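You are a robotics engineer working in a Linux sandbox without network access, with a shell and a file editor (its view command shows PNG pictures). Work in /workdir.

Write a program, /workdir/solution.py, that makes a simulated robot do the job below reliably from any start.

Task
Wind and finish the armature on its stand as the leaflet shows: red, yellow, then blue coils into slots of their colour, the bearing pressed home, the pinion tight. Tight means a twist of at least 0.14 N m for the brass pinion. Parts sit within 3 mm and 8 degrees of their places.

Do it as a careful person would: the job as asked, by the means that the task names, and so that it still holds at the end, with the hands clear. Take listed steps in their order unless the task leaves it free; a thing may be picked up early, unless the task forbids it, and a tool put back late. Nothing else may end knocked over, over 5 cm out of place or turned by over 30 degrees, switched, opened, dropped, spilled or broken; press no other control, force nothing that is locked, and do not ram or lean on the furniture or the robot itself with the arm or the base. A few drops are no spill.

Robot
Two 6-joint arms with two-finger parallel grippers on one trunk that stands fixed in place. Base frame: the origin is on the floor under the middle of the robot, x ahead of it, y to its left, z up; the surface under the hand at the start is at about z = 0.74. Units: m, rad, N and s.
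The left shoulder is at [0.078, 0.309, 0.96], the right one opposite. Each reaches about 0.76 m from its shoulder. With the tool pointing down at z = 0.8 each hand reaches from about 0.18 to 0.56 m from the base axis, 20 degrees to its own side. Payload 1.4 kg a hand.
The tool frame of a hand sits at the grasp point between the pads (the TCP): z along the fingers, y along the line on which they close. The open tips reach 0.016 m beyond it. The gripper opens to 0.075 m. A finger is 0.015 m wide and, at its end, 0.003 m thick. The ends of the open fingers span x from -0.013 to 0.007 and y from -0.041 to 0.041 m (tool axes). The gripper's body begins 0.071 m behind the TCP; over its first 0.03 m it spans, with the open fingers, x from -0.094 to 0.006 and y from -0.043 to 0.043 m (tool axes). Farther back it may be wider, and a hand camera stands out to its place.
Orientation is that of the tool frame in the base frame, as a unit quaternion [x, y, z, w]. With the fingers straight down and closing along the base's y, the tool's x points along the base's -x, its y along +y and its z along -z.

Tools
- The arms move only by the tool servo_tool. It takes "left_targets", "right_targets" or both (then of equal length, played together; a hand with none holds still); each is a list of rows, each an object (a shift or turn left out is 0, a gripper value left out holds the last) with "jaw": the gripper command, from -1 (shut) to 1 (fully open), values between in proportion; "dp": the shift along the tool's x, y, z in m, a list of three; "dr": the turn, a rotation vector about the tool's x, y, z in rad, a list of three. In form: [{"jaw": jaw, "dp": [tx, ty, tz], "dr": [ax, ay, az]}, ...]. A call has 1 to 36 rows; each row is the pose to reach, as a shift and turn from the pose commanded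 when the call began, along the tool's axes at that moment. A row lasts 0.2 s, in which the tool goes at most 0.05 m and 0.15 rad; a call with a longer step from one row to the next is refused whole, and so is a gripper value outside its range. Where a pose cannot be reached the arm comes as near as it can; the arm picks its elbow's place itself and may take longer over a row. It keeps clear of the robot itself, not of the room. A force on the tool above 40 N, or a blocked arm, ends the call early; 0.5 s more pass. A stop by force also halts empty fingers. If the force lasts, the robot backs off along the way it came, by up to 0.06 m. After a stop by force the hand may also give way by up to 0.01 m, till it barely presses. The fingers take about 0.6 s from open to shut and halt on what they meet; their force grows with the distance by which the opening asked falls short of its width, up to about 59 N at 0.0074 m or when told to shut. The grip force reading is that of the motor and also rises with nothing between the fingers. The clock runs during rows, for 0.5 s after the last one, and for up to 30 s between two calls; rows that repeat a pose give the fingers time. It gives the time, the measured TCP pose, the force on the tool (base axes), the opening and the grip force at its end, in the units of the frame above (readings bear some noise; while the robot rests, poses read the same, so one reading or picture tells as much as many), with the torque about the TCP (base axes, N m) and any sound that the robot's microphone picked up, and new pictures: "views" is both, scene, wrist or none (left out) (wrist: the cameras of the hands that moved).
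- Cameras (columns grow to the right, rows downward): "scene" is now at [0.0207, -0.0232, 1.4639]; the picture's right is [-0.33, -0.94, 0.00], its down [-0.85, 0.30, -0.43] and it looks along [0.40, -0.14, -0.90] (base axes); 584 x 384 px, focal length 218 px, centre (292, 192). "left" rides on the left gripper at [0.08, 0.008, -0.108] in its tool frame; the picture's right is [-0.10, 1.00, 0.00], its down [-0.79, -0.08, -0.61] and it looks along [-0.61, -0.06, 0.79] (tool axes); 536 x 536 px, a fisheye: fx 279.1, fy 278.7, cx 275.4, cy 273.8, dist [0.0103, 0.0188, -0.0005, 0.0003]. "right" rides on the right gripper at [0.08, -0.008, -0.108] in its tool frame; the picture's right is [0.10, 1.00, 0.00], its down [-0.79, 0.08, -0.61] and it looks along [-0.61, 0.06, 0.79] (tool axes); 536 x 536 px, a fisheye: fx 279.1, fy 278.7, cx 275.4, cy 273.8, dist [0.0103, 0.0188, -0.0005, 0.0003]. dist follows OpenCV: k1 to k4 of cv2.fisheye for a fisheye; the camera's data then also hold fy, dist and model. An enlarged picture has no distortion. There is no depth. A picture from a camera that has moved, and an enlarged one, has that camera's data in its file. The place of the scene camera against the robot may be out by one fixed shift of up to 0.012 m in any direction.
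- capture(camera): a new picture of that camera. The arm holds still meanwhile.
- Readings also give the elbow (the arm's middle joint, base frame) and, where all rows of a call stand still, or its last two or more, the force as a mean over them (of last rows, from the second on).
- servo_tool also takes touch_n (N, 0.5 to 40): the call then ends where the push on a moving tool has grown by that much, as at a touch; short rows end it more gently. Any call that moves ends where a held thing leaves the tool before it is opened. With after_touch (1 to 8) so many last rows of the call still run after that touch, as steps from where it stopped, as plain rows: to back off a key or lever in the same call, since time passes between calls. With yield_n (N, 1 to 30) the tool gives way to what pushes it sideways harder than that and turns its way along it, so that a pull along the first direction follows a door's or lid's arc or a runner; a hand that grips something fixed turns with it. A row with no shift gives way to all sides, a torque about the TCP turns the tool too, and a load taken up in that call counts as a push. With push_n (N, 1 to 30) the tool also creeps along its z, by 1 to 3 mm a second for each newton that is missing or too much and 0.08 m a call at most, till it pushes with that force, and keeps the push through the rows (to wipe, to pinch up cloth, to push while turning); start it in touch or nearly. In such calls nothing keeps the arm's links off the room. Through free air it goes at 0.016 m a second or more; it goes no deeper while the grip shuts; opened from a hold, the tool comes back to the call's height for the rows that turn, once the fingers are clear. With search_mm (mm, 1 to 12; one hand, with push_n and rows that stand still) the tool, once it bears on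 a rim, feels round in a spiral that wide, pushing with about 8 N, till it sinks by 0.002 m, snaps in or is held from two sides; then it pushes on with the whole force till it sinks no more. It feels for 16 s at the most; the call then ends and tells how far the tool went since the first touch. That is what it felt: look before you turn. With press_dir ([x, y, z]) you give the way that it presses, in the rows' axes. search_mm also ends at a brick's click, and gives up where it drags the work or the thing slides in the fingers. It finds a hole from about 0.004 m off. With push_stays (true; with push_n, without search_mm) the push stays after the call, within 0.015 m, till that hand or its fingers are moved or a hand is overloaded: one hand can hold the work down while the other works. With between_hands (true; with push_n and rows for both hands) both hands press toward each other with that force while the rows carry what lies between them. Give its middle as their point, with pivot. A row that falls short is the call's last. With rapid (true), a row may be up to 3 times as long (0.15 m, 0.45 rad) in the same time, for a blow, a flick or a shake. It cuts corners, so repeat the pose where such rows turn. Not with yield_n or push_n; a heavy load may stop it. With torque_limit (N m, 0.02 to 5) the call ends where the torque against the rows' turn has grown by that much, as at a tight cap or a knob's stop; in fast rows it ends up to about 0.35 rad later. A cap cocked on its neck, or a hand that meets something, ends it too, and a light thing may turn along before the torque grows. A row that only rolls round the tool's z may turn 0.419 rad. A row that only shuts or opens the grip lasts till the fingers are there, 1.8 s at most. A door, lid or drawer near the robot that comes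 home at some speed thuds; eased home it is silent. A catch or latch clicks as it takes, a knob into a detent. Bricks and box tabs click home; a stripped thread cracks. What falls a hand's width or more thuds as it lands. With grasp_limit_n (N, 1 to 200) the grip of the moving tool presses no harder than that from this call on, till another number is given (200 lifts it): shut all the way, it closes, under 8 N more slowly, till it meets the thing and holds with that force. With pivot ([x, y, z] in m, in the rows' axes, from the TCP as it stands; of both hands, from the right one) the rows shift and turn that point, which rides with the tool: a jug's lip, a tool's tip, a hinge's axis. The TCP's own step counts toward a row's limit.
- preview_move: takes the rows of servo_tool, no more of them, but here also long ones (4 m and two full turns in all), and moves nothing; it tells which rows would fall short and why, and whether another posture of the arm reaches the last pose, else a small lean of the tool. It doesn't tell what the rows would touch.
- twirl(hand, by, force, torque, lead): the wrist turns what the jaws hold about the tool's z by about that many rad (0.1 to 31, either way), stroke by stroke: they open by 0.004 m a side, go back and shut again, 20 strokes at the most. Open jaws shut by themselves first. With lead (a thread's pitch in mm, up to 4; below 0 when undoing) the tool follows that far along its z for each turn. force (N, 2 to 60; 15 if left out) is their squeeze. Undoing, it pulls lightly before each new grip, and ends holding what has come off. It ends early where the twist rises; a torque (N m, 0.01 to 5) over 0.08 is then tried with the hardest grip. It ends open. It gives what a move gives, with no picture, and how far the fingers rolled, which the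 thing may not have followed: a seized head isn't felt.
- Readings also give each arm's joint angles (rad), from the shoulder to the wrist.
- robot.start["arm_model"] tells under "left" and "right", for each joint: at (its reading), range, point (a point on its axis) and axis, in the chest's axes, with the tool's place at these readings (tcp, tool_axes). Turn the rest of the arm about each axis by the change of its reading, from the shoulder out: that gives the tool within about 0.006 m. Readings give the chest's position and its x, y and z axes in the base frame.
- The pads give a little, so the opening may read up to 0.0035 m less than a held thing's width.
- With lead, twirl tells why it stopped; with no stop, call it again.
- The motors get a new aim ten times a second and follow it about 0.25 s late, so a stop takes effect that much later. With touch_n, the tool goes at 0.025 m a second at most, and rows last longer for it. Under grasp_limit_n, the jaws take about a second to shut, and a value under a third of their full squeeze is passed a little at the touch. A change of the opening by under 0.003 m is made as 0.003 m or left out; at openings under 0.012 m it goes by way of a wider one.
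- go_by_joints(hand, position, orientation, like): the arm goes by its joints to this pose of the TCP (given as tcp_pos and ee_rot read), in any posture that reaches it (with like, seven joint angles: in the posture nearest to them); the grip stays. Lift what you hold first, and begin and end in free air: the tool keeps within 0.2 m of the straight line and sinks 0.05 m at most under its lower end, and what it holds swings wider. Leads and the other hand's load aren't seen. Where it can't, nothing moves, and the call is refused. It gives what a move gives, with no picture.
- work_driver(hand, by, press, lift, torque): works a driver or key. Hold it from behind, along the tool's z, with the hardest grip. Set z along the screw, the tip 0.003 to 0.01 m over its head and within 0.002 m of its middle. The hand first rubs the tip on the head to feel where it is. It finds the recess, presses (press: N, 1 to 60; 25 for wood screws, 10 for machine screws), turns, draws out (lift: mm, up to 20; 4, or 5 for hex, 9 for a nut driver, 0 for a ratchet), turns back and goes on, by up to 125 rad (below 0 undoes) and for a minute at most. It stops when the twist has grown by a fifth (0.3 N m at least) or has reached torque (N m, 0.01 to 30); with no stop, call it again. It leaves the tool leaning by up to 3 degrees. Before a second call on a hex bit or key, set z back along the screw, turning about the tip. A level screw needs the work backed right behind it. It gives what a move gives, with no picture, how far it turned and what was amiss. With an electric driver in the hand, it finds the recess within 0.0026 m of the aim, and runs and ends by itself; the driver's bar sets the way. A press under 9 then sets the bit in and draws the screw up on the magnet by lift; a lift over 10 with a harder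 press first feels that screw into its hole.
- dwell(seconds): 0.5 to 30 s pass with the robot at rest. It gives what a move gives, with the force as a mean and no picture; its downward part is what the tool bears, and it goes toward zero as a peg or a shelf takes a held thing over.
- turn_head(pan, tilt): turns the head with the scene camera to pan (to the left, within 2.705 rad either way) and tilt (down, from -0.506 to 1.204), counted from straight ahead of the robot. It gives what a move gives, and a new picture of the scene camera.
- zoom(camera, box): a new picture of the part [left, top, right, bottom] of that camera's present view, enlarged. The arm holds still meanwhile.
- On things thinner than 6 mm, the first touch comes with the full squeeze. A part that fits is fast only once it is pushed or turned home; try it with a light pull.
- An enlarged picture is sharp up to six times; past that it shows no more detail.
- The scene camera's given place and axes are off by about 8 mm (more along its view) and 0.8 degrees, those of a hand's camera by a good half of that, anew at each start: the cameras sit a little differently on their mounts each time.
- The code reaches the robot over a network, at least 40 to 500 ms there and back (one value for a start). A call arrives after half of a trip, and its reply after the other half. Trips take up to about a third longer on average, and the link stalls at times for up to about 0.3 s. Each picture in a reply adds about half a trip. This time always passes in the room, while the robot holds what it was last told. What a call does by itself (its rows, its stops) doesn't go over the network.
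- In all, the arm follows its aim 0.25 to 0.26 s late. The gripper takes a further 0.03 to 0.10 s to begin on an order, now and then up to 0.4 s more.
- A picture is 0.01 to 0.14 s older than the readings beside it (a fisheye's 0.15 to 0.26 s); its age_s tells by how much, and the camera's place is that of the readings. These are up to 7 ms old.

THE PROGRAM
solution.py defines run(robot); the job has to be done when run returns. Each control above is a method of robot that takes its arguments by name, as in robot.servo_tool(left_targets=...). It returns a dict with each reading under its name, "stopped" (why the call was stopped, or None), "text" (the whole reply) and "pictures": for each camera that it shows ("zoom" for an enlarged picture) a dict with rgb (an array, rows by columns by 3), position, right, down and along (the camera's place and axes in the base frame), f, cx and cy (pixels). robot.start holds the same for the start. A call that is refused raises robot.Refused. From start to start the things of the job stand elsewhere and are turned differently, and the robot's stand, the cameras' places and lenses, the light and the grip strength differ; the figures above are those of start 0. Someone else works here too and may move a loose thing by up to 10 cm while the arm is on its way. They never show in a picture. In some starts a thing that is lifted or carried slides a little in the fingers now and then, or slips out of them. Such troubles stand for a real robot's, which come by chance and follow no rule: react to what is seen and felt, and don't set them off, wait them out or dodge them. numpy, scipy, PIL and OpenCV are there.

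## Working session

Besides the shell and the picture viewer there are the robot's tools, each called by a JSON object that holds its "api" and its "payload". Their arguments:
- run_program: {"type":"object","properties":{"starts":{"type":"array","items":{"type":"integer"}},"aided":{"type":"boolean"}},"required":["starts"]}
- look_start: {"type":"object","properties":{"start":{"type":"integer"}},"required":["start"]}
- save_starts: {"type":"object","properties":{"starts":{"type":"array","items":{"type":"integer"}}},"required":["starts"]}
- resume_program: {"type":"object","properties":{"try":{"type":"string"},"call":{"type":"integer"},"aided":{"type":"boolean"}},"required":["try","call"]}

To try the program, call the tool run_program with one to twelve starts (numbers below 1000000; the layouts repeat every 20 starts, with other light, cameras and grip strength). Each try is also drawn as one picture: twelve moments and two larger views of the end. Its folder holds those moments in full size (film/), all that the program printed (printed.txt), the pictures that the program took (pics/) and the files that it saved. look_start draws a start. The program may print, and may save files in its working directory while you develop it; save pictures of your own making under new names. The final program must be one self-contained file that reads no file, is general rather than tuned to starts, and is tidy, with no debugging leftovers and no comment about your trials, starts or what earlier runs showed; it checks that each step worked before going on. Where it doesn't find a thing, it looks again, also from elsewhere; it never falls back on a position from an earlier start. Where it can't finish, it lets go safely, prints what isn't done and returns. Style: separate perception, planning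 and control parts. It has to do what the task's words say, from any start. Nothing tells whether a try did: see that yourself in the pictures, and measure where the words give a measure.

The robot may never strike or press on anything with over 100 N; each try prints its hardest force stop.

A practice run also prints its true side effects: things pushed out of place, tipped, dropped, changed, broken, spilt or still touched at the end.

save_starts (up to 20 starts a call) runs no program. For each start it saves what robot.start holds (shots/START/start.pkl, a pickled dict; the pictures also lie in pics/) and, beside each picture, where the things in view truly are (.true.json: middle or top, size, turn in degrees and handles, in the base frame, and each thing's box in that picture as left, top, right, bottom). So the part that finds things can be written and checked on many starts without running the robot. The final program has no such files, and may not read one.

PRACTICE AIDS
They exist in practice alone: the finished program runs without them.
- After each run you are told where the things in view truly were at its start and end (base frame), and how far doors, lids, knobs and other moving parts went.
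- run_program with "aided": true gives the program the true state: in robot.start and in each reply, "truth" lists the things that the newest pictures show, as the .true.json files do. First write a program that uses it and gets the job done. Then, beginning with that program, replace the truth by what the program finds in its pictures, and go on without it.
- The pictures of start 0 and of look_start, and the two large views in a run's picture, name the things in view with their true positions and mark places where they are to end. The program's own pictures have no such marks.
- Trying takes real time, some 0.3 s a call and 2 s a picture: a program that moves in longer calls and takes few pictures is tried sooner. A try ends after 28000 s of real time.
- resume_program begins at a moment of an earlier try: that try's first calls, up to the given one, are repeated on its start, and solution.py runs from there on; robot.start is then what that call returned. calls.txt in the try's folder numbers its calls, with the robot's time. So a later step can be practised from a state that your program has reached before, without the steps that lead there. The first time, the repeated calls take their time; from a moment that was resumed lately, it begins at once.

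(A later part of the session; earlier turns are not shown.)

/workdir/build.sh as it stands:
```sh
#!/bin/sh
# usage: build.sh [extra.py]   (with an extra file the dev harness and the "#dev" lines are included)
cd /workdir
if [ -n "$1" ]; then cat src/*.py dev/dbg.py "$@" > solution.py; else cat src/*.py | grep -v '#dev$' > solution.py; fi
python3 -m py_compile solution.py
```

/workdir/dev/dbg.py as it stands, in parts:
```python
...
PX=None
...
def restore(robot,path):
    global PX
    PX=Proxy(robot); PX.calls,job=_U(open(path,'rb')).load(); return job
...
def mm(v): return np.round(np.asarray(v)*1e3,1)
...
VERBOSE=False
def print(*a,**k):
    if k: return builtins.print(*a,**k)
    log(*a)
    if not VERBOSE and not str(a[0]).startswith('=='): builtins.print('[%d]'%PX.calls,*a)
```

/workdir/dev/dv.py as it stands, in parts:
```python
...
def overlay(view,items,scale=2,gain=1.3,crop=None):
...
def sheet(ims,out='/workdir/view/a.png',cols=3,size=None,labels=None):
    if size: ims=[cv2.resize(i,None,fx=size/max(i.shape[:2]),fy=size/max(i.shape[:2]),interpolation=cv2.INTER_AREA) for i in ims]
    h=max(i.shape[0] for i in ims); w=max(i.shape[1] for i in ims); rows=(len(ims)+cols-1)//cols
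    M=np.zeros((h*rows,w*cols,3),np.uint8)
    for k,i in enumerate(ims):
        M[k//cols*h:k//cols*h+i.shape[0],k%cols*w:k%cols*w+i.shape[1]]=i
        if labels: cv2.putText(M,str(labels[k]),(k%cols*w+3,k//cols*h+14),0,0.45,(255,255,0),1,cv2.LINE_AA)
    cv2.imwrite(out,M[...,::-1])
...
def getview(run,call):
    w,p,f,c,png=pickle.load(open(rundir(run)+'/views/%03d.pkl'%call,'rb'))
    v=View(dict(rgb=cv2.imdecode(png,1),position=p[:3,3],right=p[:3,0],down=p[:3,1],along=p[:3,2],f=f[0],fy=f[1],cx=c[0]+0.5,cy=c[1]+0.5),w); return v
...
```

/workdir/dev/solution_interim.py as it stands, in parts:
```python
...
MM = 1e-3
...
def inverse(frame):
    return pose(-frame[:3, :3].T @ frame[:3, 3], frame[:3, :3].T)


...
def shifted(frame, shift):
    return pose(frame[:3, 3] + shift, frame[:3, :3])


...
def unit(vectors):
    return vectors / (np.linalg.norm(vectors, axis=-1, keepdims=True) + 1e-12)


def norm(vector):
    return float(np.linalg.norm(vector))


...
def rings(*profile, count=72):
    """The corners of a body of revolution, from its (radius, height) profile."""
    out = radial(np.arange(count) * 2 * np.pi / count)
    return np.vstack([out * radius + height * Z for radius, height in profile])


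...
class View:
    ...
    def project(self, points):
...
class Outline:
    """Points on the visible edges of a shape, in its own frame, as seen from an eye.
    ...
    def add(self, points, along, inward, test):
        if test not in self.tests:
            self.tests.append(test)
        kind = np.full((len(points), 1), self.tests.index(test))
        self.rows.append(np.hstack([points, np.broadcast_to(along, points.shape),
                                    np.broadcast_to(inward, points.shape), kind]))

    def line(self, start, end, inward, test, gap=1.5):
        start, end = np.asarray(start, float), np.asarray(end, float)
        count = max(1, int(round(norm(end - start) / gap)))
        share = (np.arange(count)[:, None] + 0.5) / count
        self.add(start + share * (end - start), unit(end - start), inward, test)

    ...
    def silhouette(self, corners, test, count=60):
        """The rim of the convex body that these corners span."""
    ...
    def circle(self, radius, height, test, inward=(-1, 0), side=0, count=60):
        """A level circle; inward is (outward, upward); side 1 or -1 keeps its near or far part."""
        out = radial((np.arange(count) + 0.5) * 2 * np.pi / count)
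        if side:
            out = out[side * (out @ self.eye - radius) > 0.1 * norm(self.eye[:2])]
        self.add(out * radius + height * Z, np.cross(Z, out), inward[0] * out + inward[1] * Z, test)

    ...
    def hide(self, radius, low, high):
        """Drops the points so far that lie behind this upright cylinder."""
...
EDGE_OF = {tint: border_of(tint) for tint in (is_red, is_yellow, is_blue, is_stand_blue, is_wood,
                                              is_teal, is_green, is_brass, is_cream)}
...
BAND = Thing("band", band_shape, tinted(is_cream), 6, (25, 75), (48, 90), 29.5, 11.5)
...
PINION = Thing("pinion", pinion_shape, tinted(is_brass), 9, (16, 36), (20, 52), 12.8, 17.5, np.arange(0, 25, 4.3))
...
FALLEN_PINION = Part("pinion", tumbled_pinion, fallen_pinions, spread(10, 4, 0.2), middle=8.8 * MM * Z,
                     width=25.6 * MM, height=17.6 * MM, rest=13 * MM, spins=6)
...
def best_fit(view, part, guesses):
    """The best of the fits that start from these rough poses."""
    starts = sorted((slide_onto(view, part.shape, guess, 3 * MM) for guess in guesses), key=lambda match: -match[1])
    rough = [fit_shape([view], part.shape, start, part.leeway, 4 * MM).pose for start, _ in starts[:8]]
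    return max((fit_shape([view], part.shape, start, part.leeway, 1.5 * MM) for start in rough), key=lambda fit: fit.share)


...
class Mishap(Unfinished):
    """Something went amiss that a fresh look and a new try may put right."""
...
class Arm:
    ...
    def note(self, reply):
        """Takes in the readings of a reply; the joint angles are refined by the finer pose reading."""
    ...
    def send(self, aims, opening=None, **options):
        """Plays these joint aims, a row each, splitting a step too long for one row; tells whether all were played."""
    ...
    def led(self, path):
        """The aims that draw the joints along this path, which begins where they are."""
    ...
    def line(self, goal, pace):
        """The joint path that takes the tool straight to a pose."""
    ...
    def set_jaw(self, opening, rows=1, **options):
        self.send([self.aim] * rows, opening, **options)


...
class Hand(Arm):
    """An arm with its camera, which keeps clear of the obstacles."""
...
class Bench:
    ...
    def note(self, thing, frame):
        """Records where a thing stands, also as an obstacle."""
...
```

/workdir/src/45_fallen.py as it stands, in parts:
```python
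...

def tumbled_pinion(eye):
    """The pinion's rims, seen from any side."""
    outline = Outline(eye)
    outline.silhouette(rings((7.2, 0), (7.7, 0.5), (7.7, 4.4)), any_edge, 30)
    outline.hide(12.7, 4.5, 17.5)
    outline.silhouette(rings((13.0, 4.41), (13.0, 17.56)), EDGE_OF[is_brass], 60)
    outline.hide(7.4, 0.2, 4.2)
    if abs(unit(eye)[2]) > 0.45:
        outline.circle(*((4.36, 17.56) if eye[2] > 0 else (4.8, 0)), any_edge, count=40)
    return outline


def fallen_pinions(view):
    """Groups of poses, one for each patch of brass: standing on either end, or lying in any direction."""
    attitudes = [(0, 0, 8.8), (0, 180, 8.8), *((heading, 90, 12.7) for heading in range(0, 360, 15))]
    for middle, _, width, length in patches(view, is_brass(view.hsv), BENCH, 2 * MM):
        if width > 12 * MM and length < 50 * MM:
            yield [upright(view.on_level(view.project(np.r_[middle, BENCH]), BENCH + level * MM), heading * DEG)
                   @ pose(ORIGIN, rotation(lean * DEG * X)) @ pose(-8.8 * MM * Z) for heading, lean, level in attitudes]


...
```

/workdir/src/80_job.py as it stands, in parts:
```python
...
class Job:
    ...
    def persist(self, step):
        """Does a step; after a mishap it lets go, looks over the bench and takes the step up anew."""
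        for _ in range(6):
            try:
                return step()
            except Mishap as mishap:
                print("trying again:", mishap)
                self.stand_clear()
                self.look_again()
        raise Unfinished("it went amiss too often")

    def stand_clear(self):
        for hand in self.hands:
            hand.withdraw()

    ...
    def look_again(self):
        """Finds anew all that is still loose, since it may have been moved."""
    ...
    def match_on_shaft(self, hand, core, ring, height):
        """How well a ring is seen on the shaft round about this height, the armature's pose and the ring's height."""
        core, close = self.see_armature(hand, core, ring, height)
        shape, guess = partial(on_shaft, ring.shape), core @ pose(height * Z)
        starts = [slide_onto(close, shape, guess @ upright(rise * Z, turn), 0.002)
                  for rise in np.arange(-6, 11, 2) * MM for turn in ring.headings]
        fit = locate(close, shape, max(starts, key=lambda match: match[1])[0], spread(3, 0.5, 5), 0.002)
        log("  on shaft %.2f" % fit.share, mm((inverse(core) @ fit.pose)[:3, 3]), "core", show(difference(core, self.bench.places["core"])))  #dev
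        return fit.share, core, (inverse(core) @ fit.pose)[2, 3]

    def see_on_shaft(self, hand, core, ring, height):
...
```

```bash
cd /workdir && cat > dev/t46.py <<'E'
exec(open('/workdir/dev/dv.py').read())
def variant(eye):
    outline = Outline(eye)
    outline.silhouette(rings((7.2, 0), (7.7, 0.5), (7.7, 4.4)), any_edge, 30)
    outline.hide(12.7, 4.5, 17.5)
    outline.silhouette(rings((13.0, 4.41), (13.0, 17.56)), EDGE_OF[is_brass], 60)
    outline.hide(7.4, 0.2, 4.2)
    if unit(eye)[2] > 0.45: outline.circle(4.36, 17.56, any_edge, count=40)
    if unit(eye)[2] < -0.45:
        outline.circle(R1, H1, any_edge, count=40)
        outline.circle(7.3,0,any_edge,count=40)
    return outline
ims=[];lab=[]
for run,calls in (('068_start22',(320,323,329,938)),('068_start23',(353,)),('068_start26',(326,344)),('062_start50',(504,522,546)),('067_start4020',(456,))):
    for c in calls:
        v=getview(run,c); out=[]
        for shape,R1,H1 in ((tumbled_pinion,0,0),(variant,4.2,0.8),(variant,5.0,0)):
            part=FALLEN_PINION._replace(shape=shape)
            g=min(part.guesses(v),key=lambda g:norm(v.project(g[0][:3,3])-v.size/2))
            fs=[best_fit(v,part,gs) for gs in (g[:1],g[1:2],g[2:])]
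            out.append(' '.join('%.2f'%f.share for f in fs))
            if c in (320,323,329) and R1!=5.0:
                for f in fs[:2]: ims.append(overlay(v,[(shape,f.pose)],3,crop=20)); lab.append('%.2f'%f.share)
        print(run,c,' | '.join(out))
sheet(ims,size=330,cols=4,labels=lab)
E
python3 dev/t46.py
```

```text
068_start22 320 0.54 0.50 0.41 | 0.54 0.46 0.48 | 0.54 0.42 0.39
068_start22 323 0.50 0.40 0.41 | 0.50 0.44 0.40 | 0.50 0.36 0.38
068_start22 329 0.58 0.48 0.51 | 0.58 0.48 0.39 | 0.58 0.36 0.39
068_start22 938 0.66 0.45 0.34 | 0.66 0.38 0.37 | 0.66 0.28 0.37
068_start23 353 0.74 0.30 0.43 | 0.74 0.28 0.43 | 0.74 0.29 0.43
068_start26 326 0.45 0.36 0.77 | 0.45 0.34 0.77 | 0.45 0.34 0.77
068_start26 344 0.71 0.32 0.38 | 0.71 0.39 0.40 | 0.71 0.27 0.40
062_start50 504 0.32 0.32 0.54 | 0.32 0.40 0.54 | 0.32 0.38 0.54
062_start50 522 0.75 0.30 0.42 | 0.75 0.39 0.42 | 0.75 0.28 0.42
062_start50 546 0.70 0.39 0.41 | 0.70 0.37 0.41 | 0.70 0.23 0.41
067_start4020 456 0.77 0.40 0.43 | 0.77 0.40 0.43 | 0.77 0.26 0.43
```

View /workdir/view/a.png

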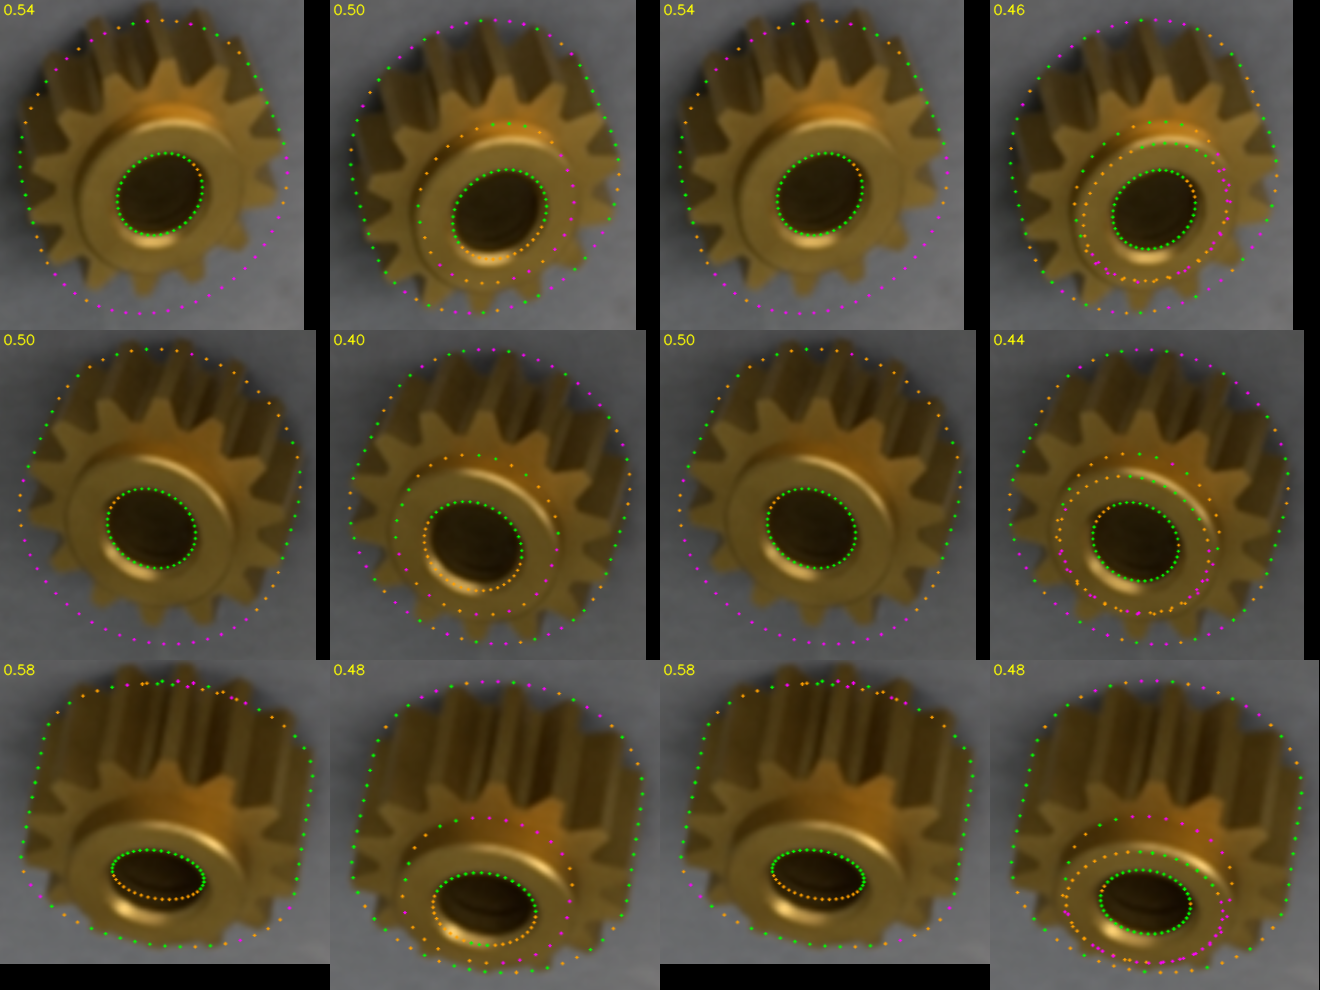

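```bash
cd /workdir && python3 - <<'E'
s=open('dev/t46.py').read()
a=s.index('def variant'); b=s.index('ims=[]')
s=s[:a]+'''def variant(eye):
    outline, endwise = Outline(eye), unit(eye)[2]
    if endwise > -0.45:
        outline.silhouette(rings((7.2, 0), (7.7, 0.5), (7.7, 4.4)), any_edge, 30)
        outline.hide(12.7, 4.5, 17.5)
    outline.silhouette(rings((13.0, 4.41), (13.0, 17.56)), EDGE_OF[is_brass], 60)
    outline.hide(7.4, 0.2, 4.2)
    if abs(endwise) > 0.45:
        outline.circle(*((4.36, 17.56) if endwise > 0 else (R1, H1)), any_edge, count=40)
    return outline
'''+s[b:]
s=s.replace('(variant,4.2,0.8),(variant,5.0,0)','(variant,4.2,0.8),(variant,4.3,1.0),(variant,4.1,0.9)').replace('R1!=5.0','R1==4.3')
open('dev/t46.py','w').write(s)
E
python3 dev/t46.py
```

```text
068_start22 320 0.54 0.50 0.41 | 0.54 0.64 0.38 | 0.54 0.66 0.43 | 0.54 0.53 0.45
068_start22 323 0.50 0.40 0.41 | 0.50 0.60 0.43 | 0.50 0.62 0.40 | 0.50 0.51 0.38
068_start22 329 0.58 0.48 0.51 | 0.58 0.72 0.51 | 0.58 0.76 0.51 | 0.58 0.66 0.51
068_start22 938 0.66 0.45 0.34 | 0.66 0.64 0.35 | 0.66 0.60 0.33 | 0.66 0.67 0.33
068_start23 353 0.74 0.30 0.43 | 0.74 0.59 0.43 | 0.74 0.56 0.44 | 0.74 0.63 0.47
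068_start26 326 0.45 0.36 0.77 | 0.45 0.45 0.77 | 0.45 0.43 0.77 | 0.45 0.42 0.77
068_start26 344 0.71 0.32 0.38 | 0.71 0.62 0.44 | 0.71 0.62 0.42 | 0.71 0.59 0.43
062_start50 504 0.32 0.32 0.54 | 0.32 0.39 0.54 | 0.32 0.43 0.54 | 0.32 0.40 0.54
062_start50 522 0.75 0.30 0.42 | 0.75 0.56 0.49 | 0.75 0.61 0.45 | 0.75 0.59 0.48
062_start50 546 0.70 0.39 0.41 | 0.70 0.59 0.44 | 0.70 0.57 0.42 | 0.70 0.66 0.43
067_start4020 456 0.77 0.40 0.43 | 0.77 0.65 0.44 | 0.77 0.61 0.43 | 0.77 0.68 0.47
```

View /workdir/view/a.png

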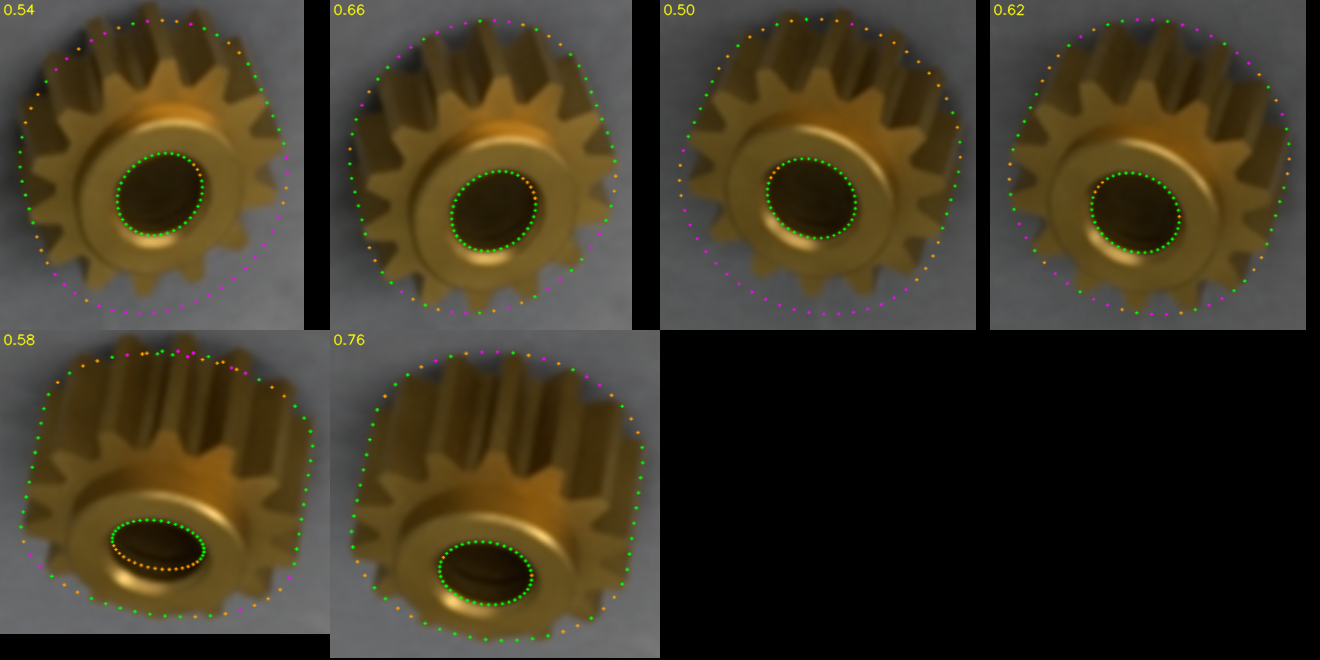

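```bash
cd /workdir && python3 - <<'E'
s=open('src/45_fallen.py').read()
a=s.index('def tumbled_pinion'); b=s.index('def fallen_pinions')
s=s[:a]+'''def tumbled_pinion(eye):
    """The pinion's rims, seen from any side; from the hub's end, the hub does not stand out against the teeth."""
    outline, endwise = Outline(eye), unit(eye)[2]
    if endwise > -0.45:
        outline.silhouette(rings((7.2, 0), (7.7, 0.5), (7.7, 4.4)), any_edge, 30)
        outline.hide(12.7, 4.5, 17.5)
    outline.silhouette(rings((13.0, 4.41), (13.0, 17.56)), EDGE_OF[is_brass], 60)
    outline.hide(7.4, 0.2, 4.2)
    if abs(endwise) > 0.45:
        outline.circle(*((4.36, 17.56) if endwise > 0 else (4.3, 1.0)), any_edge, count=40)
    return outline


'''+s[b:]
open('src/45_fallen.py','w').write(s)
s=open('src/80_job.py').read()
old='''        return fit.share, core, (inverse(core) @ fit.pose)[2, 3]
'''
new='''        on_core = (inverse(core) @ fit.pose)[:3, 3]
        return fit.share if norm(on_core[:2]) < (4 if ring is BAND else 1.8) * MM else 0.0, core, on_core[2]
'''
assert old in s
s=s.replace(old,new)
open('src/80_job.py','w').write(s)
E
cat > dev/e45.py <<'E'
def run(robot):
    global VERBOSE
    job=restore(robot,'/workdir/runs/068_start22/ck_bearing.pkl'); PX.calls=305
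    for h in job.hands: h.set_jaw(None)
    job.taken[PINION]=job.bench.places['pinion']
    job.stand_clear(); job.look_again()
    job.persist(partial(job.fit_ring,PINION)); job.stand_clear()
E
./build.sh dev/e45.py; ls runs/068_start22; sed -n 300,307p runs/068_start22/calls.txt | cut -c1-200; cat runs/06[27]*/fits/log.txt runs/059*/fits/log.txt | grep "pinion share" | awk '{print $4}' | sort -n | head -8 | tr '\n' ' '
```

```text
calls.txt
ck_band.pkl
ck_bearing.pkl
ck_bench.pkl
ck_collar.pkl
ck_fan.pkl
ck_pinion.pkl
ck_stand.pkl
film
film.png
fits
log.txt
moves.pkl
pics
printed.txt
replies.txt
solution.py
views
300 466.0 s servo_tool
301 467.5 s servo_tool
302 469.0 s servo_tool
303 471.1 s servo_tool
304 473.1 s servo_tool
305 474.4 s servo_tool
306 475.5 s servo_tool
307 477.0 s servo_tool
0.27 0.80 0.80 0.81 0.81 0.82 0.82 0.82 
```

{"api": "resume_program", "payload": {"try": "068_start22", "call": 305}}

```text
start 22: the program crashed; ended at 485 s after 6 calls; force stops 0; side effects: none; picture: runs/069_start22/film.png
truly, at the start (base frame, m): unwound core middle [0.53, -0.26, 0.828], turned -70.0 degrees; red sleeved coil middle [0.495, 0.038, 0.768], turned 0.0 degrees; red sleeved coil middle [0.495, 0.08, 0.768], turned 0.0 degrees; yellow sleeved coil middle [0.495, 0.122, 0.772], turned 0.0 degrees; yellow sleeved coil middle [0.495, 0.164, 0.772], turned 0.0 degrees; blue sleeved coil middle [0.495, 0.206, 0.776], turned 0.0 degrees; blue sleeved coil middle [0.495, 0.248, 0.776], turned 0.0 degrees; binding band middle [0.468, -0.395, 0.746], turned -109.0 degrees; shaft collar middle [0.317, -0.109, 0.744], turned -81.0 degrees; cooling fan middle [0.339, -0.214, 0.745], turned -113.0 degrees; ball bearing middle [0.368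, -0.319, 0.744], turned -78.0 degrees; brass pinion middle [0.559, -0.455, 0.749], turned -74.0 degrees
truly, at the end (base frame, m): unwound core middle [0.455, -0.1, 0.832], turned -90.0 degrees; red sleeved coil middle [0.495, 0.038, 0.768], turned 0.0 degrees; red sleeved coil middle [0.495, 0.08, 0.768], turned 0.0 degrees; yellow sleeved coil middle [0.495, 0.122, 0.772], turned 0.0 degrees; yellow sleeved coil middle [0.495, 0.164, 0.772], turned 0.0 degrees; blue sleeved coil middle [0.495, 0.206, 0.776], turned 0.0 degrees; blue sleeved coil middle [0.495, 0.248, 0.776], turned 0.0 degrees; binding band middle [0.457, -0.1, 0.852], turned -80.0 degrees; shaft collar middle [0.318, -0.108, 0.744], turned -81.0 degrees; cooling fan middle [0.455, -0.1, 0.879], turned -104.0 degrees; ball bearing middle [0.455, -0.1, 0.897], turned -49.0 degrees; brass pinion middle [0.557, -0.415, 0.748], turned 78.0 degrees; large pink wire reel middle [0.885, -0.6, 0.905], turned 10.0 degrees
[311]    [311] STOPPED stopped in row 2 (right hand): the arm was blocked (hand on something outside); the commanded pose is now the measured one
Traceback (most recent call last):
  File "solution.py", line 2399, in run
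    job.stand_clear(); job.look_again()
    ~~~~~~~~~~~~~~~^^
  File "solution.py", line 1835, in stand_clear
    hand.withdraw()
    ~~~~~~~~~~~~~^^
  File "solution.py", line 1659, in withdraw
    self.park()
    ~~~~~~~~~^^
  File "solution.py", line 1559, in park
    self.go(pose((0.22, out * 0.5, 1.0), hand_axes(out * 45 * DEG, 10 * DEG)), self.OPEN)
    ~~~~~~~^^^^^^^^^^^^^^^^^^^^^^^^^^^^^^^^^^^^^^^^^^^^^^^^^^^^^^^^^^^^^^^^^^^^^^^^^^^^^^
  File "solution.py", line 1554, in go
    self.travel(route, opening)
    ~~~~~~~~~~~^^^^^^^^^^^^^^^^
  File "solution.py", line 1408, in travel
    self.follow(self.legs(route[:-1], 0.035), opening)
    ~~~~~~~~~~~^^^^^^^^^^^^^^^^^^^^^^^^^^^^^^^^^^^^^^^
  File "solution.py", line 2375, in _f
    try: _follow(s,path,opening,learn)
         ~~~~~~~^^^^^^^^^^^^^^^^^^^^^^
  File "solution.py", line 1383, in follow
    raise Mishap(self.reply["stopped"] or f"the {self.side} arm falls short of its goal")
<run_path>.Mishap: stopped in row 2 (right hand): the arm was blocked (hand on something outside); the commanded pose is now the measured one
```

```bash
cd /workdir && sed -n 1,225p src/60_arm.py
```

```text
# ======================================================================================
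# Control: one arm with soft, sticky joints
# ======================================================================================

class Unfinished(Exception):
    """A step that could not be done."""


class Mishap(Unfinished):
    """Something went amiss that a fresh look and a new try may put right."""


def eased(rows):
    """The parts of a way that are done after each row, where it takes so many rows at full pace."""
    count = max(1, int(np.ceil(1.5 * rows)))
    even = np.arange(1, count + 1) / count
    return even - 0.7 * np.sin(2 * np.pi * even) / (2 * np.pi)


class Arm:
    """Moves one arm by its joints, leading each by as much as its friction holds it back."""

    OPEN = 75 * MM
    STEP, TURN, ROWS, JERK = 0.045, 0.135, 36, 0.013
    SAG = np.array([-2, -3.2, -5.5, -0.7, -0.5, -0.5]) * 1e-3
    FRICTION = np.array([10.5, 33, 19.5, 27.5, 19, 17.5]) * 1e-3
    FRICTION_BY_REACH = np.array([0, 55, 0, 0, 0, 0]) * 1e-3
    PRELOAD = np.array([4, 0, 0, 0, 7, 7]) * 1e-3
    STIFFNESS = np.array([80.0, 80, 80, 10, 10, 10])
    READING_ERRORS = np.array([15, 15, 15, 60, 60, 60, 12, 12, 8]) * 1e-3
    SIGHTING_ERRORS = spread(3, 0.4, 0.7)

    def __init__(self, robot, side):
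        self.robot, self.side = robot, side
        self.as_read = self.kinematics = Kinematics(robot.start, side)
        self.errors, self.doubt = np.zeros(9), np.diag(self.READING_ERRORS ** 2)
        self.aim, self.weight = self.as_read.home.copy(), 0.0
        self.leads = {sign: self.SAG + sign * self.FRICTION for sign in (-1, 1)}
        self.note(robot.start)

    def note(self, reply):
        """Takes in the readings of a reply; the joint angles are refined by the finer pose reading."""
        read = lambda name: np.array(reply[f"{self.side}_{name}"], float)
        coarse = read("joint angles")[JOINTS]
        tool, jacobian = self.as_read.chain(coarse)
        miss = difference(pose(read("tcp_pos"), Rotation.from_quat(read("ee_rot")).as_matrix()), tool)
        weights = np.repeat([3.0, 0.5], 3)
        self.joints = coarse + np.linalg.lstsq(np.vstack([jacobian * weights[:, None], np.eye(6)]),
                                               np.r_[miss * weights, np.zeros(6)], rcond=None)[0]
        self.tool = self.kinematics.forward(self.joints)
        self.force, self.width, self.reply = read("force"), float(read("width")), reply

    def calibrate(self, seen, known):
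        """Learns the errors of the readings from a landmark; returns where it is seen with them removed."""
        in_hand = inverse(self.tool) @ seen
        slope = np.hstack([self.kinematics.chain(self.joints)[1], np.eye(6, 3)])
        gain = self.doubt @ slope.T @ np.linalg.inv(slope @ self.doubt @ slope.T + np.diag(self.SIGHTING_ERRORS ** 2))
        self.errors = self.errors + gain @ difference(known @ inverse(in_hand), self.tool)
        self.doubt = self.doubt - gain @ slope @ self.doubt
        self.kinematics = self.as_read.corrected(self.errors)
        self.tool = self.kinematics.forward(self.joints)
        return self.tool @ in_hand

    def send(self, aims, opening=None, **options):
        """Plays these joint aims, a row each, splitting a step too long for one row; tells whether all were played."""
        aims = np.clip(aims, self.kinematics.low + 0.004, self.kinematics.high - 0.004)
        rows, last = [], self.aim
        for aim in aims:
            step = difference(self.as_read.forward(aim), self.as_read.forward(last))
            count = int(max(norm(step[:3]) / self.STEP, norm(step[3:]) / self.TURN)) + 1
            rows += [last + (aim - last) * (k + 1) / count for k in range(count)]
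            last = aim
        jaw = {} if opening is None else {"jaw": float(np.clip(2 * opening / self.OPEN - 1, -1, 1))}
        for first in range(0, len(rows), self.ROWS):
            part = rows[first:first + self.ROWS]
            back = inverse(self.as_read.forward(self.aim))
            steps = [back @ self.as_read.forward(aim) for aim in part]
            targets = [{"dp": step[:3, 3].tolist(), "dr": rotation_vector(step[:3, :3]).tolist(), **jaw} for step in steps]
            self.note(self.robot.servo_tool(**{f"{self.side}_targets": targets}, **options))
            short = "out of reach" in self.reply["text"]
            self.aim = self.joints.copy() if short or "the measured one" in self.reply["text"] else part[-1]
            if short or self.reply["stopped"]:
                return False
        return True

    def aim_for(self, joints, ways=0):
        """The aim that draws each joint its way (1 or -1), or leaves it to friction with room to either side (0)."""
        rise = self.kinematics.chain(joints)[1][2]
        friction = (self.leads[1] - self.leads[-1]) / 2 + self.FRICTION_BY_REACH * (rise[3] - rise[1] - 0.44)
        middle = joints + self.weight * rise / self.STIFFNESS + (self.leads[1] + self.leads[-1]) / 2
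        return middle + np.where(ways, ways * friction, self.PRELOAD)

    def led(self, path):
        """The aims that draw the joints along this path, which begins where they are."""
        aims, ways = [], np.zeros(6)
        for before, after in zip(path, path[1:]):
            moving = (np.abs(after - before) > 2e-4) & (np.abs(path - path[0]).max(0) > 1.5e-3)
            ways = np.where(moving, np.sign(after - before), ways)
            if not aims:
                aims.append(0.15 * self.aim_for(before) + 0.85 * self.aim_for(before, ways))
            aims.append(self.aim_for(after, ways))
        return aims

    def follow(self, path, opening=None, learn=0.0):
        """Runs along a joint path and comes to rest at its end; learns this share of what the joints fall short."""
        path = np.array([self.joints, *path])
        aims = self.led(path)
        if not self.send(aims + [aims[-1], self.aim_for(path[-1])], opening):
            raise Mishap(self.reply["stopped"] or f"the {self.side} arm falls short of its goal")
        way, miss = path[-1] - path[-2], np.clip(path[-1] - self.joints, -0.01, 0.01)
        for sign in (-1, 1):
            self.leads[sign] += learn * miss * ((sign * way > 2e-4) & (sign * (path[-1] - path[0]) > 0.002))

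    def joints_for(self, goal, joints=None):
        joints = self.kinematics.solve(goal, joints)
        if self.kinematics.margin(joints) < 0:
            raise Mishap(f"the {self.side} arm cannot reach {goal[:3, 3].round(3)}")
        return joints

    def legs(self, route, pace):
        """The joint path by way of these waypoints, eased at each."""
        path, last = [], self.joints
        for joints in route:
            step = difference(self.kinematics.forward(joints), self.kinematics.forward(last))
            length = max(norm(step[:3]), norm(step[3:]) / 3, np.abs(joints - last).max() / 3)
            if length > 1e-3 or joints is route[-1]:
                path += list(last + eased(length / pace)[:, None] * (joints - last))
                last = joints
        return path

    def travel(self, route, opening=None):
        """Goes through free air; the way down from the last waypoint is slower, so that the arm does not swing."""
        if len(route) > 1:
            self.follow(self.legs(route[:-1], 0.035), opening)
        self.follow(self.legs(route[-1:], 0.018 if len(route) > 1 else 0.035), opening, 0.3)

    def line(self, goal, pace):
        """The joint path that takes the tool straight to a pose."""
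        step, joints, path = difference(goal, self.tool), self.joints, []
        swing = np.abs(self.joints_for(goal) - joints)[:4].max()
        for share in eased(max(norm(step[:3]), norm(step[3:]) / 3, swing / 3.5) / pace):
            joints = self.joints_for(nudged(self.tool, share * step), joints)
            path.append(joints)
        return path

    def slide(self, goal, opening=None, pace=0.008, learn=0.5):
        """Goes to a pose along a straight line."""
        self.follow(self.line(goal, pace), opening, learn)

    def dipped(self, point, depth):
        """The joints once the shoulder alone has lowered this point of the tool; that way it cannot stray."""
        shoulder = self.kinematics.chain(self.joints)[1][:, 1]
        rise = shoulder[2] + np.cross(shoulder[3:], point - self.tool[:3, 3])[2]
        return self.joints - depth / rise * np.eye(6)[1]

    def dip(self, point, depth, learn=0.0):
        step = self.dipped(point, depth) - self.joints
        self.follow(self.joints + eased(abs(depth) / 0.004)[:, None] * step, learn=learn)

    def push(self, force):
        """Bears down on what the tool touches, through the shoulder; tells whether something snapped home."""
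        aims = []
        for share in (0.15, 0.3, 0.45, 0.6, 0.75, 0.9, 1, 1, 1, 1, 0.75, 0.5, 0.25, 0):
            self.weight = -share * force
            aims.append(self.aim_for(self.joints, np.eye(6)[1]))
        self.send(aims)
        snapped = "snap" in str(self.reply.get("heard"))
        self.send([self.aim_for(self.joints)] * 2)
        return snapped

    def settle(self, goal, slack):
        """Slides to a pose and makes sure of its height."""
        self.slide(goal)
        for _ in range(3):
            if abs(self.tool[2, 3] - goal[2, 3]) > slack:
                self.dip(self.tool[:3, 3], self.tool[2, 3] - goal[2, 3], 0.8)

    def trim(self, point, shift, tolerance, turn=0.0):
        """Shifts a point of the tool sideways, and turns it about the upright, by the wrist's joints alone.

        A joint at rest breaks loose with a jerk, so for a small step it goes past its goal and comes back.
        """
        carried, goal, start = apply(inverse(self.tool), point), point + shift, self.tool
        for _ in range(8):
            point, jacobian = apply(self.tool, carried), self.kinematics.chain(self.joints)[1][:, 3:]
            slope = np.vstack([(jacobian[:3] + np.cross(jacobian[3:].T, point - self.tool[:3, 3]).T)[:2], jacobian[5]])
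            miss, step = np.r_[(goal - point)[:2], turn - difference(self.tool, start)[5]], np.zeros(6)
            count = 3 if abs(miss[2]) > 0.8 * DEG else 2
            step[3:3 + count] = np.linalg.solve(slope[:count, :count], miss[:count])
            step[3:5] *= np.abs(step[3:5]) * np.linalg.norm(slope[:2, :2], axis=0) > 0.65 * tolerance
            if not step.any() or abs(goal[2] - point[2]) > 5 * MM or norm(miss[:2]) > norm(shift[:2]) + 3 * MM:
                return
            past = self.joints + step + np.sign(step) * (np.abs(step) < self.JERK) * self.JERK
            self.follow([past, past, self.joints + step], learn=0.2)

    def swung(self, point, turns):
        """The path that turns the hand about the upright through a point while shoulder and elbow stand still."""
        free, weights = [0, 3, 4, 5], np.array([1, 1, 0.2, 0.03, 0.03, 0.3])
        path, joints = [], self.joints.copy()
        for turn in turns:
            goal = upright(point, turn) @ pose(-point) @ self.tool
            for _ in range(3):
                tool, jacobian = self.kinematics.chain(joints)
                miss = difference(goal, tool) * weights
                joints[free] += np.linalg.lstsq(jacobian[:, free] * weights[:, None], miss, rcond=None)[0]
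            path.append(joints.copy())
        return path

    def swing(self, point, turn):
        self.follow(self.swung(point, turn * eased(abs(turn) / 0.125)))

    def twist(self, point, turn, torque):
        """Turns what the fingers hold, step by step, till it resists with this torque; tells whether it did."""
        way, resisted = int(np.sign(turn * self.kinematics.chain(self.joints)[1][5, 5])), 0.0
        for aim in self.led(np.array([self.joints, *self.swung(point, np.arange(0, turn, np.sign(turn) * 0.035)[1:])])):
            if resisted < torque and self.send([aim]):
                resisted = way * (self.aim - self.joints - self.leads[way])[5] * self.STIFFNESS[5]
                log("    twist %.2f" % resisted, "%.1f" % (self.joints[5] / DEG), "w %.1f" % (self.width / MM))  #dev
        self.send([self.aim_for(self.joints)] * 2)
        return resisted >= torque

    def set_jaw(self, opening, rows=1, **options):
        self.send([self.aim] * rows, opening, **options)
```

```bash
cd /workdir && cat src/65_hand.py; grep checkpoint runs/068_start22/log.txt; cat src/00_head.py
```

```text
# ======================================================================================
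# Control: cameras, and an arm that sees what it does
# ======================================================================================

class Camera:
    """One of the robot's cameras, with the colour cast that it has."""

    def __init__(self, robot, name, picture):
        self.robot, self.name = robot, name
        self.lens, self.white = View(picture), bench_white(picture)

    def look(self, point, radius):
        """An enlarged picture that shows this much round a point."""
        half = radius * self.lens.pixels_per_metre(point) * self.lens.size / self.lens.size.min()
        half = np.clip(half, self.lens.size / 12, 0.45 * self.lens.size)
        middle = np.clip(self.lens.project(point), half, self.lens.size - half)
        box = np.rint(np.r_[middle - half, middle + half]).astype(int).tolist()
        view = View(self.robot.zoom(camera=self.name, box=box)["pictures"]["zoom"], self.white)
        view.pose = self.lens.pose
        return view


class Hand(Arm):
    """An arm with its camera, which keeps clear of the obstacles."""

    def __init__(self, robot, side, obstacles):
        super().__init__(robot, side)
        self.camera = Camera(robot, side, robot.start["pictures"][side])
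        self.mount = inverse(self.tool) @ self.camera.lens.pose
        self.obstacles, self.parked, self.fingers_seen = obstacles, False, False
        self.grasp, self.load, self.put_back, self.gripped = None, np.zeros((0, 3)), None, 0.0

    def look(self, point, radius):
        self.camera.lens.pose = self.tool @ self.mount
        return self.camera.look(point, radius)

    def find_fingers(self):
        """Learns how the camera truly sits from where it sees the fingers."""
        view, shape = self.look(self.tool[:3, 3], 0.058), partial(fingers_shape, self.width)
        sight = unit(self.tool[:3, 3] - view.eye)
        starts = [slide_onto(view, shape, shifted(self.tool, depth * sight), 0.016)[0] for depth in (-0.008, 0, 0.008)]
        fits = [fit_shape([view], shape, self.tool, spread(8, 0.6, 0.6), 4 * MM, start) for start in starts]
        fit = max(fits, key=lambda fit: fit.share)
        if fit.share > 0.6:
            self.mount, self.fingers_seen = inverse(fit.pose) @ view.pose, True

    def go(self, goal, opening=None):
        """Goes to a pose over whatever stands in the way."""
        points, self.parked = hand_points(max(self.width, opening or 0), self.mount), False
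        if self.grasp is not None:
            points = np.vstack([points, apply(inverse(self.grasp), self.load)])
        route = plan_route(self.kinematics, self.joints, self.joints_for(goal), points, self.obstacles)
        if route is None:
            raise Unfinished(f"the {self.side} hand has no free way to {goal[:3, 3].round(3)}")
        self.travel(route, opening)

    def park(self):
        out = 1 if self.side == "left" else -1
        if not self.parked:
            self.go(pose((0.22, out * 0.5, 1.0), hand_axes(out * 45 * DEG, 10 * DEG)), self.OPEN)
        self.parked = True

    @property
    def held(self):
        """The pose of the thing in the fingers."""
        return self.tool @ inverse(self.grasp)

    def rise(self, height):
        """Goes straight up or, at the end of its reach, swings up by the shoulder."""
        goal = shifted(self.tool, height * Z)
        if self.kinematics.margin(self.kinematics.solve(goal)) > 2 * DEG:
            self.slide(goal, learn=0)
        else:
            self.dip(self.tool[:3, 3], -height)

    def line_up(self, sight, point, tolerance, slack=3 * MM):
        """Looks and corrects till a point of the tool is where the goal that sight() gives would put it."""
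        for attempt in range(8):
            goal = sight()
            miss, turn = apply(goal, point()) - apply(self.tool, point()), difference(goal, self.tool)[3:]
            if abs(miss[2]) > slack or norm(miss[:2]) > 4 * MM or norm(turn) > 2.5 * DEG:
                self.slide(goal)
            elif max(norm(miss[:2]) / tolerance, abs(turn[2]) / (1.5 * DEG)) > max(1, attempt / 4):
                self.trim(apply(self.tool, point()), miss, tolerance, turn[2])
            else:
                return
        raise Mishap(f"the {self.side} hand does not come to rest where it should")

    def insert(self, name, sight, end, hover, depth, tolerance):
        """Lowers the held thing's end, a point in its own frame, from its hover over a hole this deep into it.

        sight(hidden) gives the tool's pose for that end at the hole's mouth, while so much of the thing is hidden.
        """
        def above(height):
            nonlocal mouth
            mouth = sight(0.0)
            return shifted(mouth, height * Z)

        mouth, point = shifted(self.tool, -hover * Z), lambda: apply(inverse(self.grasp), end)
        for _ in range(4):
            with suppress(Mishap):
                for _ in range(3):
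                    goal = above(hover)
                    if norm((apply(goal, point()) - apply(self.tool, point()))[:2]) < 6 * MM:
                        break
                    self.slide(goal)
                self.slide(shifted(mouth, 0.02 * Z))
                self.line_up(partial(above, 6 * MM), point, tolerance)
                self.slide(shifted(mouth, -depth * Z), learn=0)
                if (sight(depth) - self.tool)[2, 3] > 0.55 * depth:
                    return
            if not self.holds():
                raise Mishap(f"the {name} has left the fingers")
            self.rise(max(mouth[2, 3] + hover - self.tool[2, 3], 5 * MM))
        raise Mishap(f"the {name} does not go in")

    def grip(self, name, width, force):
        """Shuts the fingers on a thing of this width."""
        self.set_jaw(width - 10 * MM, 3, grasp_limit_n=force)
        if not -4.5 * MM < self.width - width < 2.5 * MM:
            raise Mishap(f"the {name} is not between the fingers")
        self.gripped = self.width

    def holds(self):
        self.set_jaw(None, 2)
        return abs(self.width - self.gripped) < 3.5 * MM

    def lift(self, grasp, load, height, weight=0.0, put_back=None):
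        """Takes up what the fingers have gripped; load is its outline, as points in its own frame."""
        self.grasp, self.load, self.weight = grasp, load, weight
        self.put_back = put_back or partial(self.set_down, self.held)
        self.rise(height)

    def set_down(self, place):
        """Brings the held thing to this pose by the readings alone, and lets it bear lightly on what is there."""
        self.go(shifted(place @ self.grasp, 0.05 * Z))
        self.slide(place @ self.grasp, learn=0)
        self.dip(apply(self.tool, TIP), 4 * MM)

    def release(self, opening):
        if self.weight:
            self.weight = 0.0
            self.send([self.aim_for(self.joints)] * 2)
        self.set_jaw(min(opening, self.OPEN), 3)
        self.grasp = self.put_back = None

    def withdraw(self):
        """Puts back where it came from what is still carried, lets go and parks."""
        if self.parked:
            return
        if self.holds() and self.put_back:
            with suppress(Unfinished):
                self.rise(0.03)
                self.put_back()
        if self.width < self.gripped - 3.5 * MM:
            self.weight = 0.0
        self.release(self.width + 14 * MM)
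        with suppress(Unfinished):
            self.rise(0.03)
        self.park()


[29] == checkpoint bench call 29
[78] == checkpoint stand call 78
[145] == checkpoint band call 145
[174] == checkpoint collar call 174
[236] == checkpoint fan call 236
[294] == checkpoint bearing call 294
[1189] == checkpoint pinion call 1189
"""Winds and finishes an armature on its stand."""

import copy
from collections import namedtuple
from contextlib import suppress
from functools import cache, cached_property, partial
from itertools import product, takewhile

import cv2
import numpy as np
from scipy.ndimage import maximum_filter1d
from scipy.spatial.transform import Rotation
```

```bash
cd /workdir && python3 - <<'E'
s=open('src/80_job.py').read()
old='''        for _ in range(6):
            try:
                return step()
            except Mishap as mishap:
                print("trying again:", mishap)
                self.stand_clear()
                self.look_again()
        raise'''
new='''        for attempt in range(6):
            try:
                if attempt:
                    self.stand_clear()
                    self.look_again()
                return step()
            except Mishap as mishap:
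                print("went amiss:", mishap)
        raise'''
assert old in s
open('src/80_job.py','w').write(s.replace(old,new))
E
cat > dev/e45.py <<'E'
_lift=Hand.lift; DONE=set()
def lift(s,grasp,load,height,weight=0.0,put_back=None):
    if DONE: return _lift(s,grasp,load,height,weight,put_back)
    DONE.add(1); r=np.random.default_rng(int(abs(START0)*1e4)); r.uniform(size=5); h=H
    s.grasp,s.load,s.weight=grasp,load,weight
    path=np.array([s.joints,*s.line(shifted(s.tool,h*Z),0.008)]); aims=s.led(path); s.send(aims)
    s.weight=0; s.set_jaw(s.width+6*MM,2); s.grasp=s.put_back=None
    print('DROPPED',mm(h)); raise Mishap('dropped')
Hand.lift=lift; H=0.0291; START0=0
def run(robot):
    job=restore(robot,'/workdir/runs/068_start22/ck_bearing.pkl')
    job.persist(partial(job.fit_ring,PINION)); job.stand_clear()
E
./build.sh dev/e45.py; grep -n "trying again" dev/*.py | head -3
```

```text
dev/solution_065.py:1798:                print("trying again:", mishap)
dev/solution_interim.py:1823:                print("trying again:", mishap)
```

{"api": "resume_program", "payload": {"try": "068_start22", "call": 294}}

```text
start 22: the program ran to its end; ended at 896 s after 241 calls; force stops 0; side effects: none; picture: runs/070_start22/film.png
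truly, at the start (base frame, m): unwound core middle [0.53, -0.26, 0.828], turned -70.0 degrees; red sleeved coil middle [0.495, 0.038, 0.768], turned 0.0 degrees; red sleeved coil middle [0.495, 0.08, 0.768], turned 0.0 degrees; yellow sleeved coil middle [0.495, 0.122, 0.772], turned 0.0 degrees; yellow sleeved coil middle [0.495, 0.164, 0.772], turned 0.0 degrees; blue sleeved coil middle [0.495, 0.206, 0.776], turned 0.0 degrees; blue sleeved coil middle [0.495, 0.248, 0.776], turned 0.0 degrees; binding band middle [0.468, -0.395, 0.746], turned -109.0 degrees; shaft collar middle [0.317, -0.109, 0.744], turned -81.0 degrees; cooling fan middle [0.339, -0.214, 0.745], turned -113.0 degrees; ball bearing middle [0.368, -0.319, 0.744], turned -78.0 degrees; brass pinion middle [0.559, -0.455, 0.749], turned -74.0 degrees
truly, at the end (base frame, m): unwound core middle [0.455, -0.1, 0.833], turned -92.0 degrees; red sleeved coil middle [0.495, 0.038, 0.768], turned 0.0 degrees; red sleeved coil middle [0.495, 0.08, 0.768], turned 0.0 degrees; yellow sleeved coil middle [0.495, 0.122, 0.772], turned 0.0 degrees; yellow sleeved coil middle [0.495, 0.164, 0.772], turned 0.0 degrees; blue sleeved coil middle [0.495, 0.206, 0.776], turned 0.0 degrees; blue sleeved coil middle [0.495, 0.248, 0.776], turned 0.0 degrees; binding band middle [0.457, -0.1, 0.852], turned -82.0 degrees; shaft collar middle [0.318, -0.108, 0.744], turned -81.0 degrees; cooling fan middle [0.455, -0.1, 0.879], turned -106.0 degrees; ball bearing middle [0.455, -0.1, 0.897], turned -52.0 degrees; brass pinion middle [0.455, -0.1, 0.91], turned -33.0 degrees
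[305] DROPPED 29.1
[305] went amiss: dropped
```

```bash
cd /workdir && grep -v twist runs/070_start22/log.txt | head -40
```

```text
[294] --- pinion right 20 -17 27
[297]   ring at [ 551.6 -450.7  739.9] 0.4
[299]   ring at [ 551.4 -451.3  740.1] 0.5
[302]   at ring [-0.5 -1.4 -0.3] [ 0.1  0.1 -0.2] dq [ 1.3 -3.7 -7.8  1.5  6.2  7.3] F [-1.   1.2 -0.6] w 43.8
[305] DROPPED 29.1
[305] went amiss: dropped
[311]   found pinion [ 551.6 -445.   740. ] 0.79 0.91
[314]   on shaft 0.08 [-1.5 -0.4 58.6] core [-2.3  1.8  0.6] [0.1 0.2 0. ]
[316]   on shaft 0.09 [ 2.9 -1.4 76.7] core [-2.3  1.8  0.6] [0.1 0.2 0. ]
[320]   fallen? 0.71 [ 555.5 -451.5  745.1] [ 0.01 -0.01  1.  ] [ 1.    0.   -0.01]
[320] --- pinion right 20 -17 27
[322]   ring at [ 555.7 -451.1  739.8] 0.5
[324]   ring at [ 556.1 -451.1  740.1] 0.5
[325]   at ring [ 1.5 -1.1  0.7] [-0.1 -0.2  0. ] dq [  1.   -3.  -10.3  -3.9   6.5   5.3] F [ 2.7 -0.5 -0.8] w 45.1
[328]   in hand 0.83 [ 0.1 -0.1  0.2] [-0.4  0.3 -0.3]
[332]   in hand 0.90 [-0.2 -0.1  0.2] [ 0.  0. -0.]
[335]   in hand 0.90 [ 0.2  0.1 -0.2] [ 0.  0. -0.]
[335]   on core [ 0.3 -0.2 72.1] tip 0.1 gap 5.5 miss [ 0.1  0.5 -0. ] lean [ 0.41 -0.11]
[339]   in hand 0.90 [-0.2 -0.1  0.2] [ 0. -0.  0.]
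[339]   on core [ 0.3  0.6 72.6] tip 0.5 gap 6.0 miss [ 0.2 -0.3 -0. ] lean [ 0.41 -0.05]
[342]   in hand 0.91 [ 0.1  0.  -0.2] [-0.  0. -0.]
[342]   dipped [-0.5  0.1 61.7] gap -4.9 lean [ 0.47 -0.03]
[346]   on shaft 0.92 [-0.4 -0.2 60.2] core [-2.2  2.8  0.5] [-0.   0.5 -0.2]
[352]   on shaft 0.93 [-0.1 -0.1 59.9] core [-3.   2.6  0.9] [ 0.1  0.2 -0.1]
[352]   tip off [ 1.6  0.6 -0.3]
[361]   on shaft 0.89 [ 0.  -0.1 59.4] core [-2.6  2.6  1. ] [ 0.2  0.1 -2.2]
[361]   tip off [0.1 1.7 0.5]
[373]   on shaft 0.90 [ 0.  -0.2 58.8] core [-2.6  2.6  0.7] [ 0.2  0.1 -2.1]
[373]   tip off [-0.2  0.5  1.4]
[381]   on shaft 0.91 [-0.1 -0.  58.2] core [-2.6  3.   1.1] [ 0.2 -0.  -2.2]
[381]   tip off [-0.  -0.6  1.9]
[389]   on shaft 0.91 [ 0.2 -0.2 57.5] core [-2.2  2.1  1.3] [ 0.2  0.1 -2.1]
[389]   tip off [0.2 0.7 3.1]
[398]   on shaft 0.93 [-0.  -0.1 56.8] core [-2.8  2.9  1. ] [ 0.2  0.  -2.2]
[398]   tip off [-0.1 -2.1  1.3]
[407]   on shaft 0.92 [-0.1 -0.1 56.2] core [-2.6  2.2  0.9] [ 0.2 -0.1 -2.2]
[407]   tip off [-1.8 -0.5  2.1]
[416]   on shaft 0.92 [-0.  -0.1 55.5] core [-2.5  2.6  1. ] [ 0.3 -0.2 -2.2]
[416]   tip off [-1.2 -0.9  3.9]
[514]   on shaft 0.91 [ 0.1 -0.1 55. ] core [-2.5  2.   0.9] [ 0.1 -0.  -2.2]
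```

```bash
cd /workdir && sed -n 304,313p runs/068_start22/calls.txt && cat > dev/e45.py <<'E'
def rejoin(robot,job,run,call):
    PX.calls=call; f=open('/workdir/runs/%s/moves.pkl'%run,'rb'); last={}
    try:
        while True:
            m=pickle.load(f)
            if m[0]<=call: last[m[1]]=m
    except EOFError: pass
    for h in job.hands:
        h.aim=last[h.side][8]; h.note(robot.start); h.parked=True; print(h.side,last[h.side][0],mm(h.aim-h.joints))
def run(robot):
    job=restore(robot,'/workdir/runs/068_start22/ck_bearing.pkl'); rejoin(robot,job,'068_start22',309)
    job.taken[PINION]=job.bench.places['pinion']; job.look_again()
    job.persist(partial(job.fit_ring,PINION)); job.stand_clear()
E
./build.sh dev/e45.py
```

```text
304 473.1 s servo_tool
305 474.4 s servo_tool
306 475.5 s servo_tool
307 477.0 s servo_tool
308 479.5 s servo_tool
309 484.2 s servo_tool
310 484.4 s zoom
311 484.8 s zoom
312 490.6 s servo_tool
313 490.8 s zoom
```

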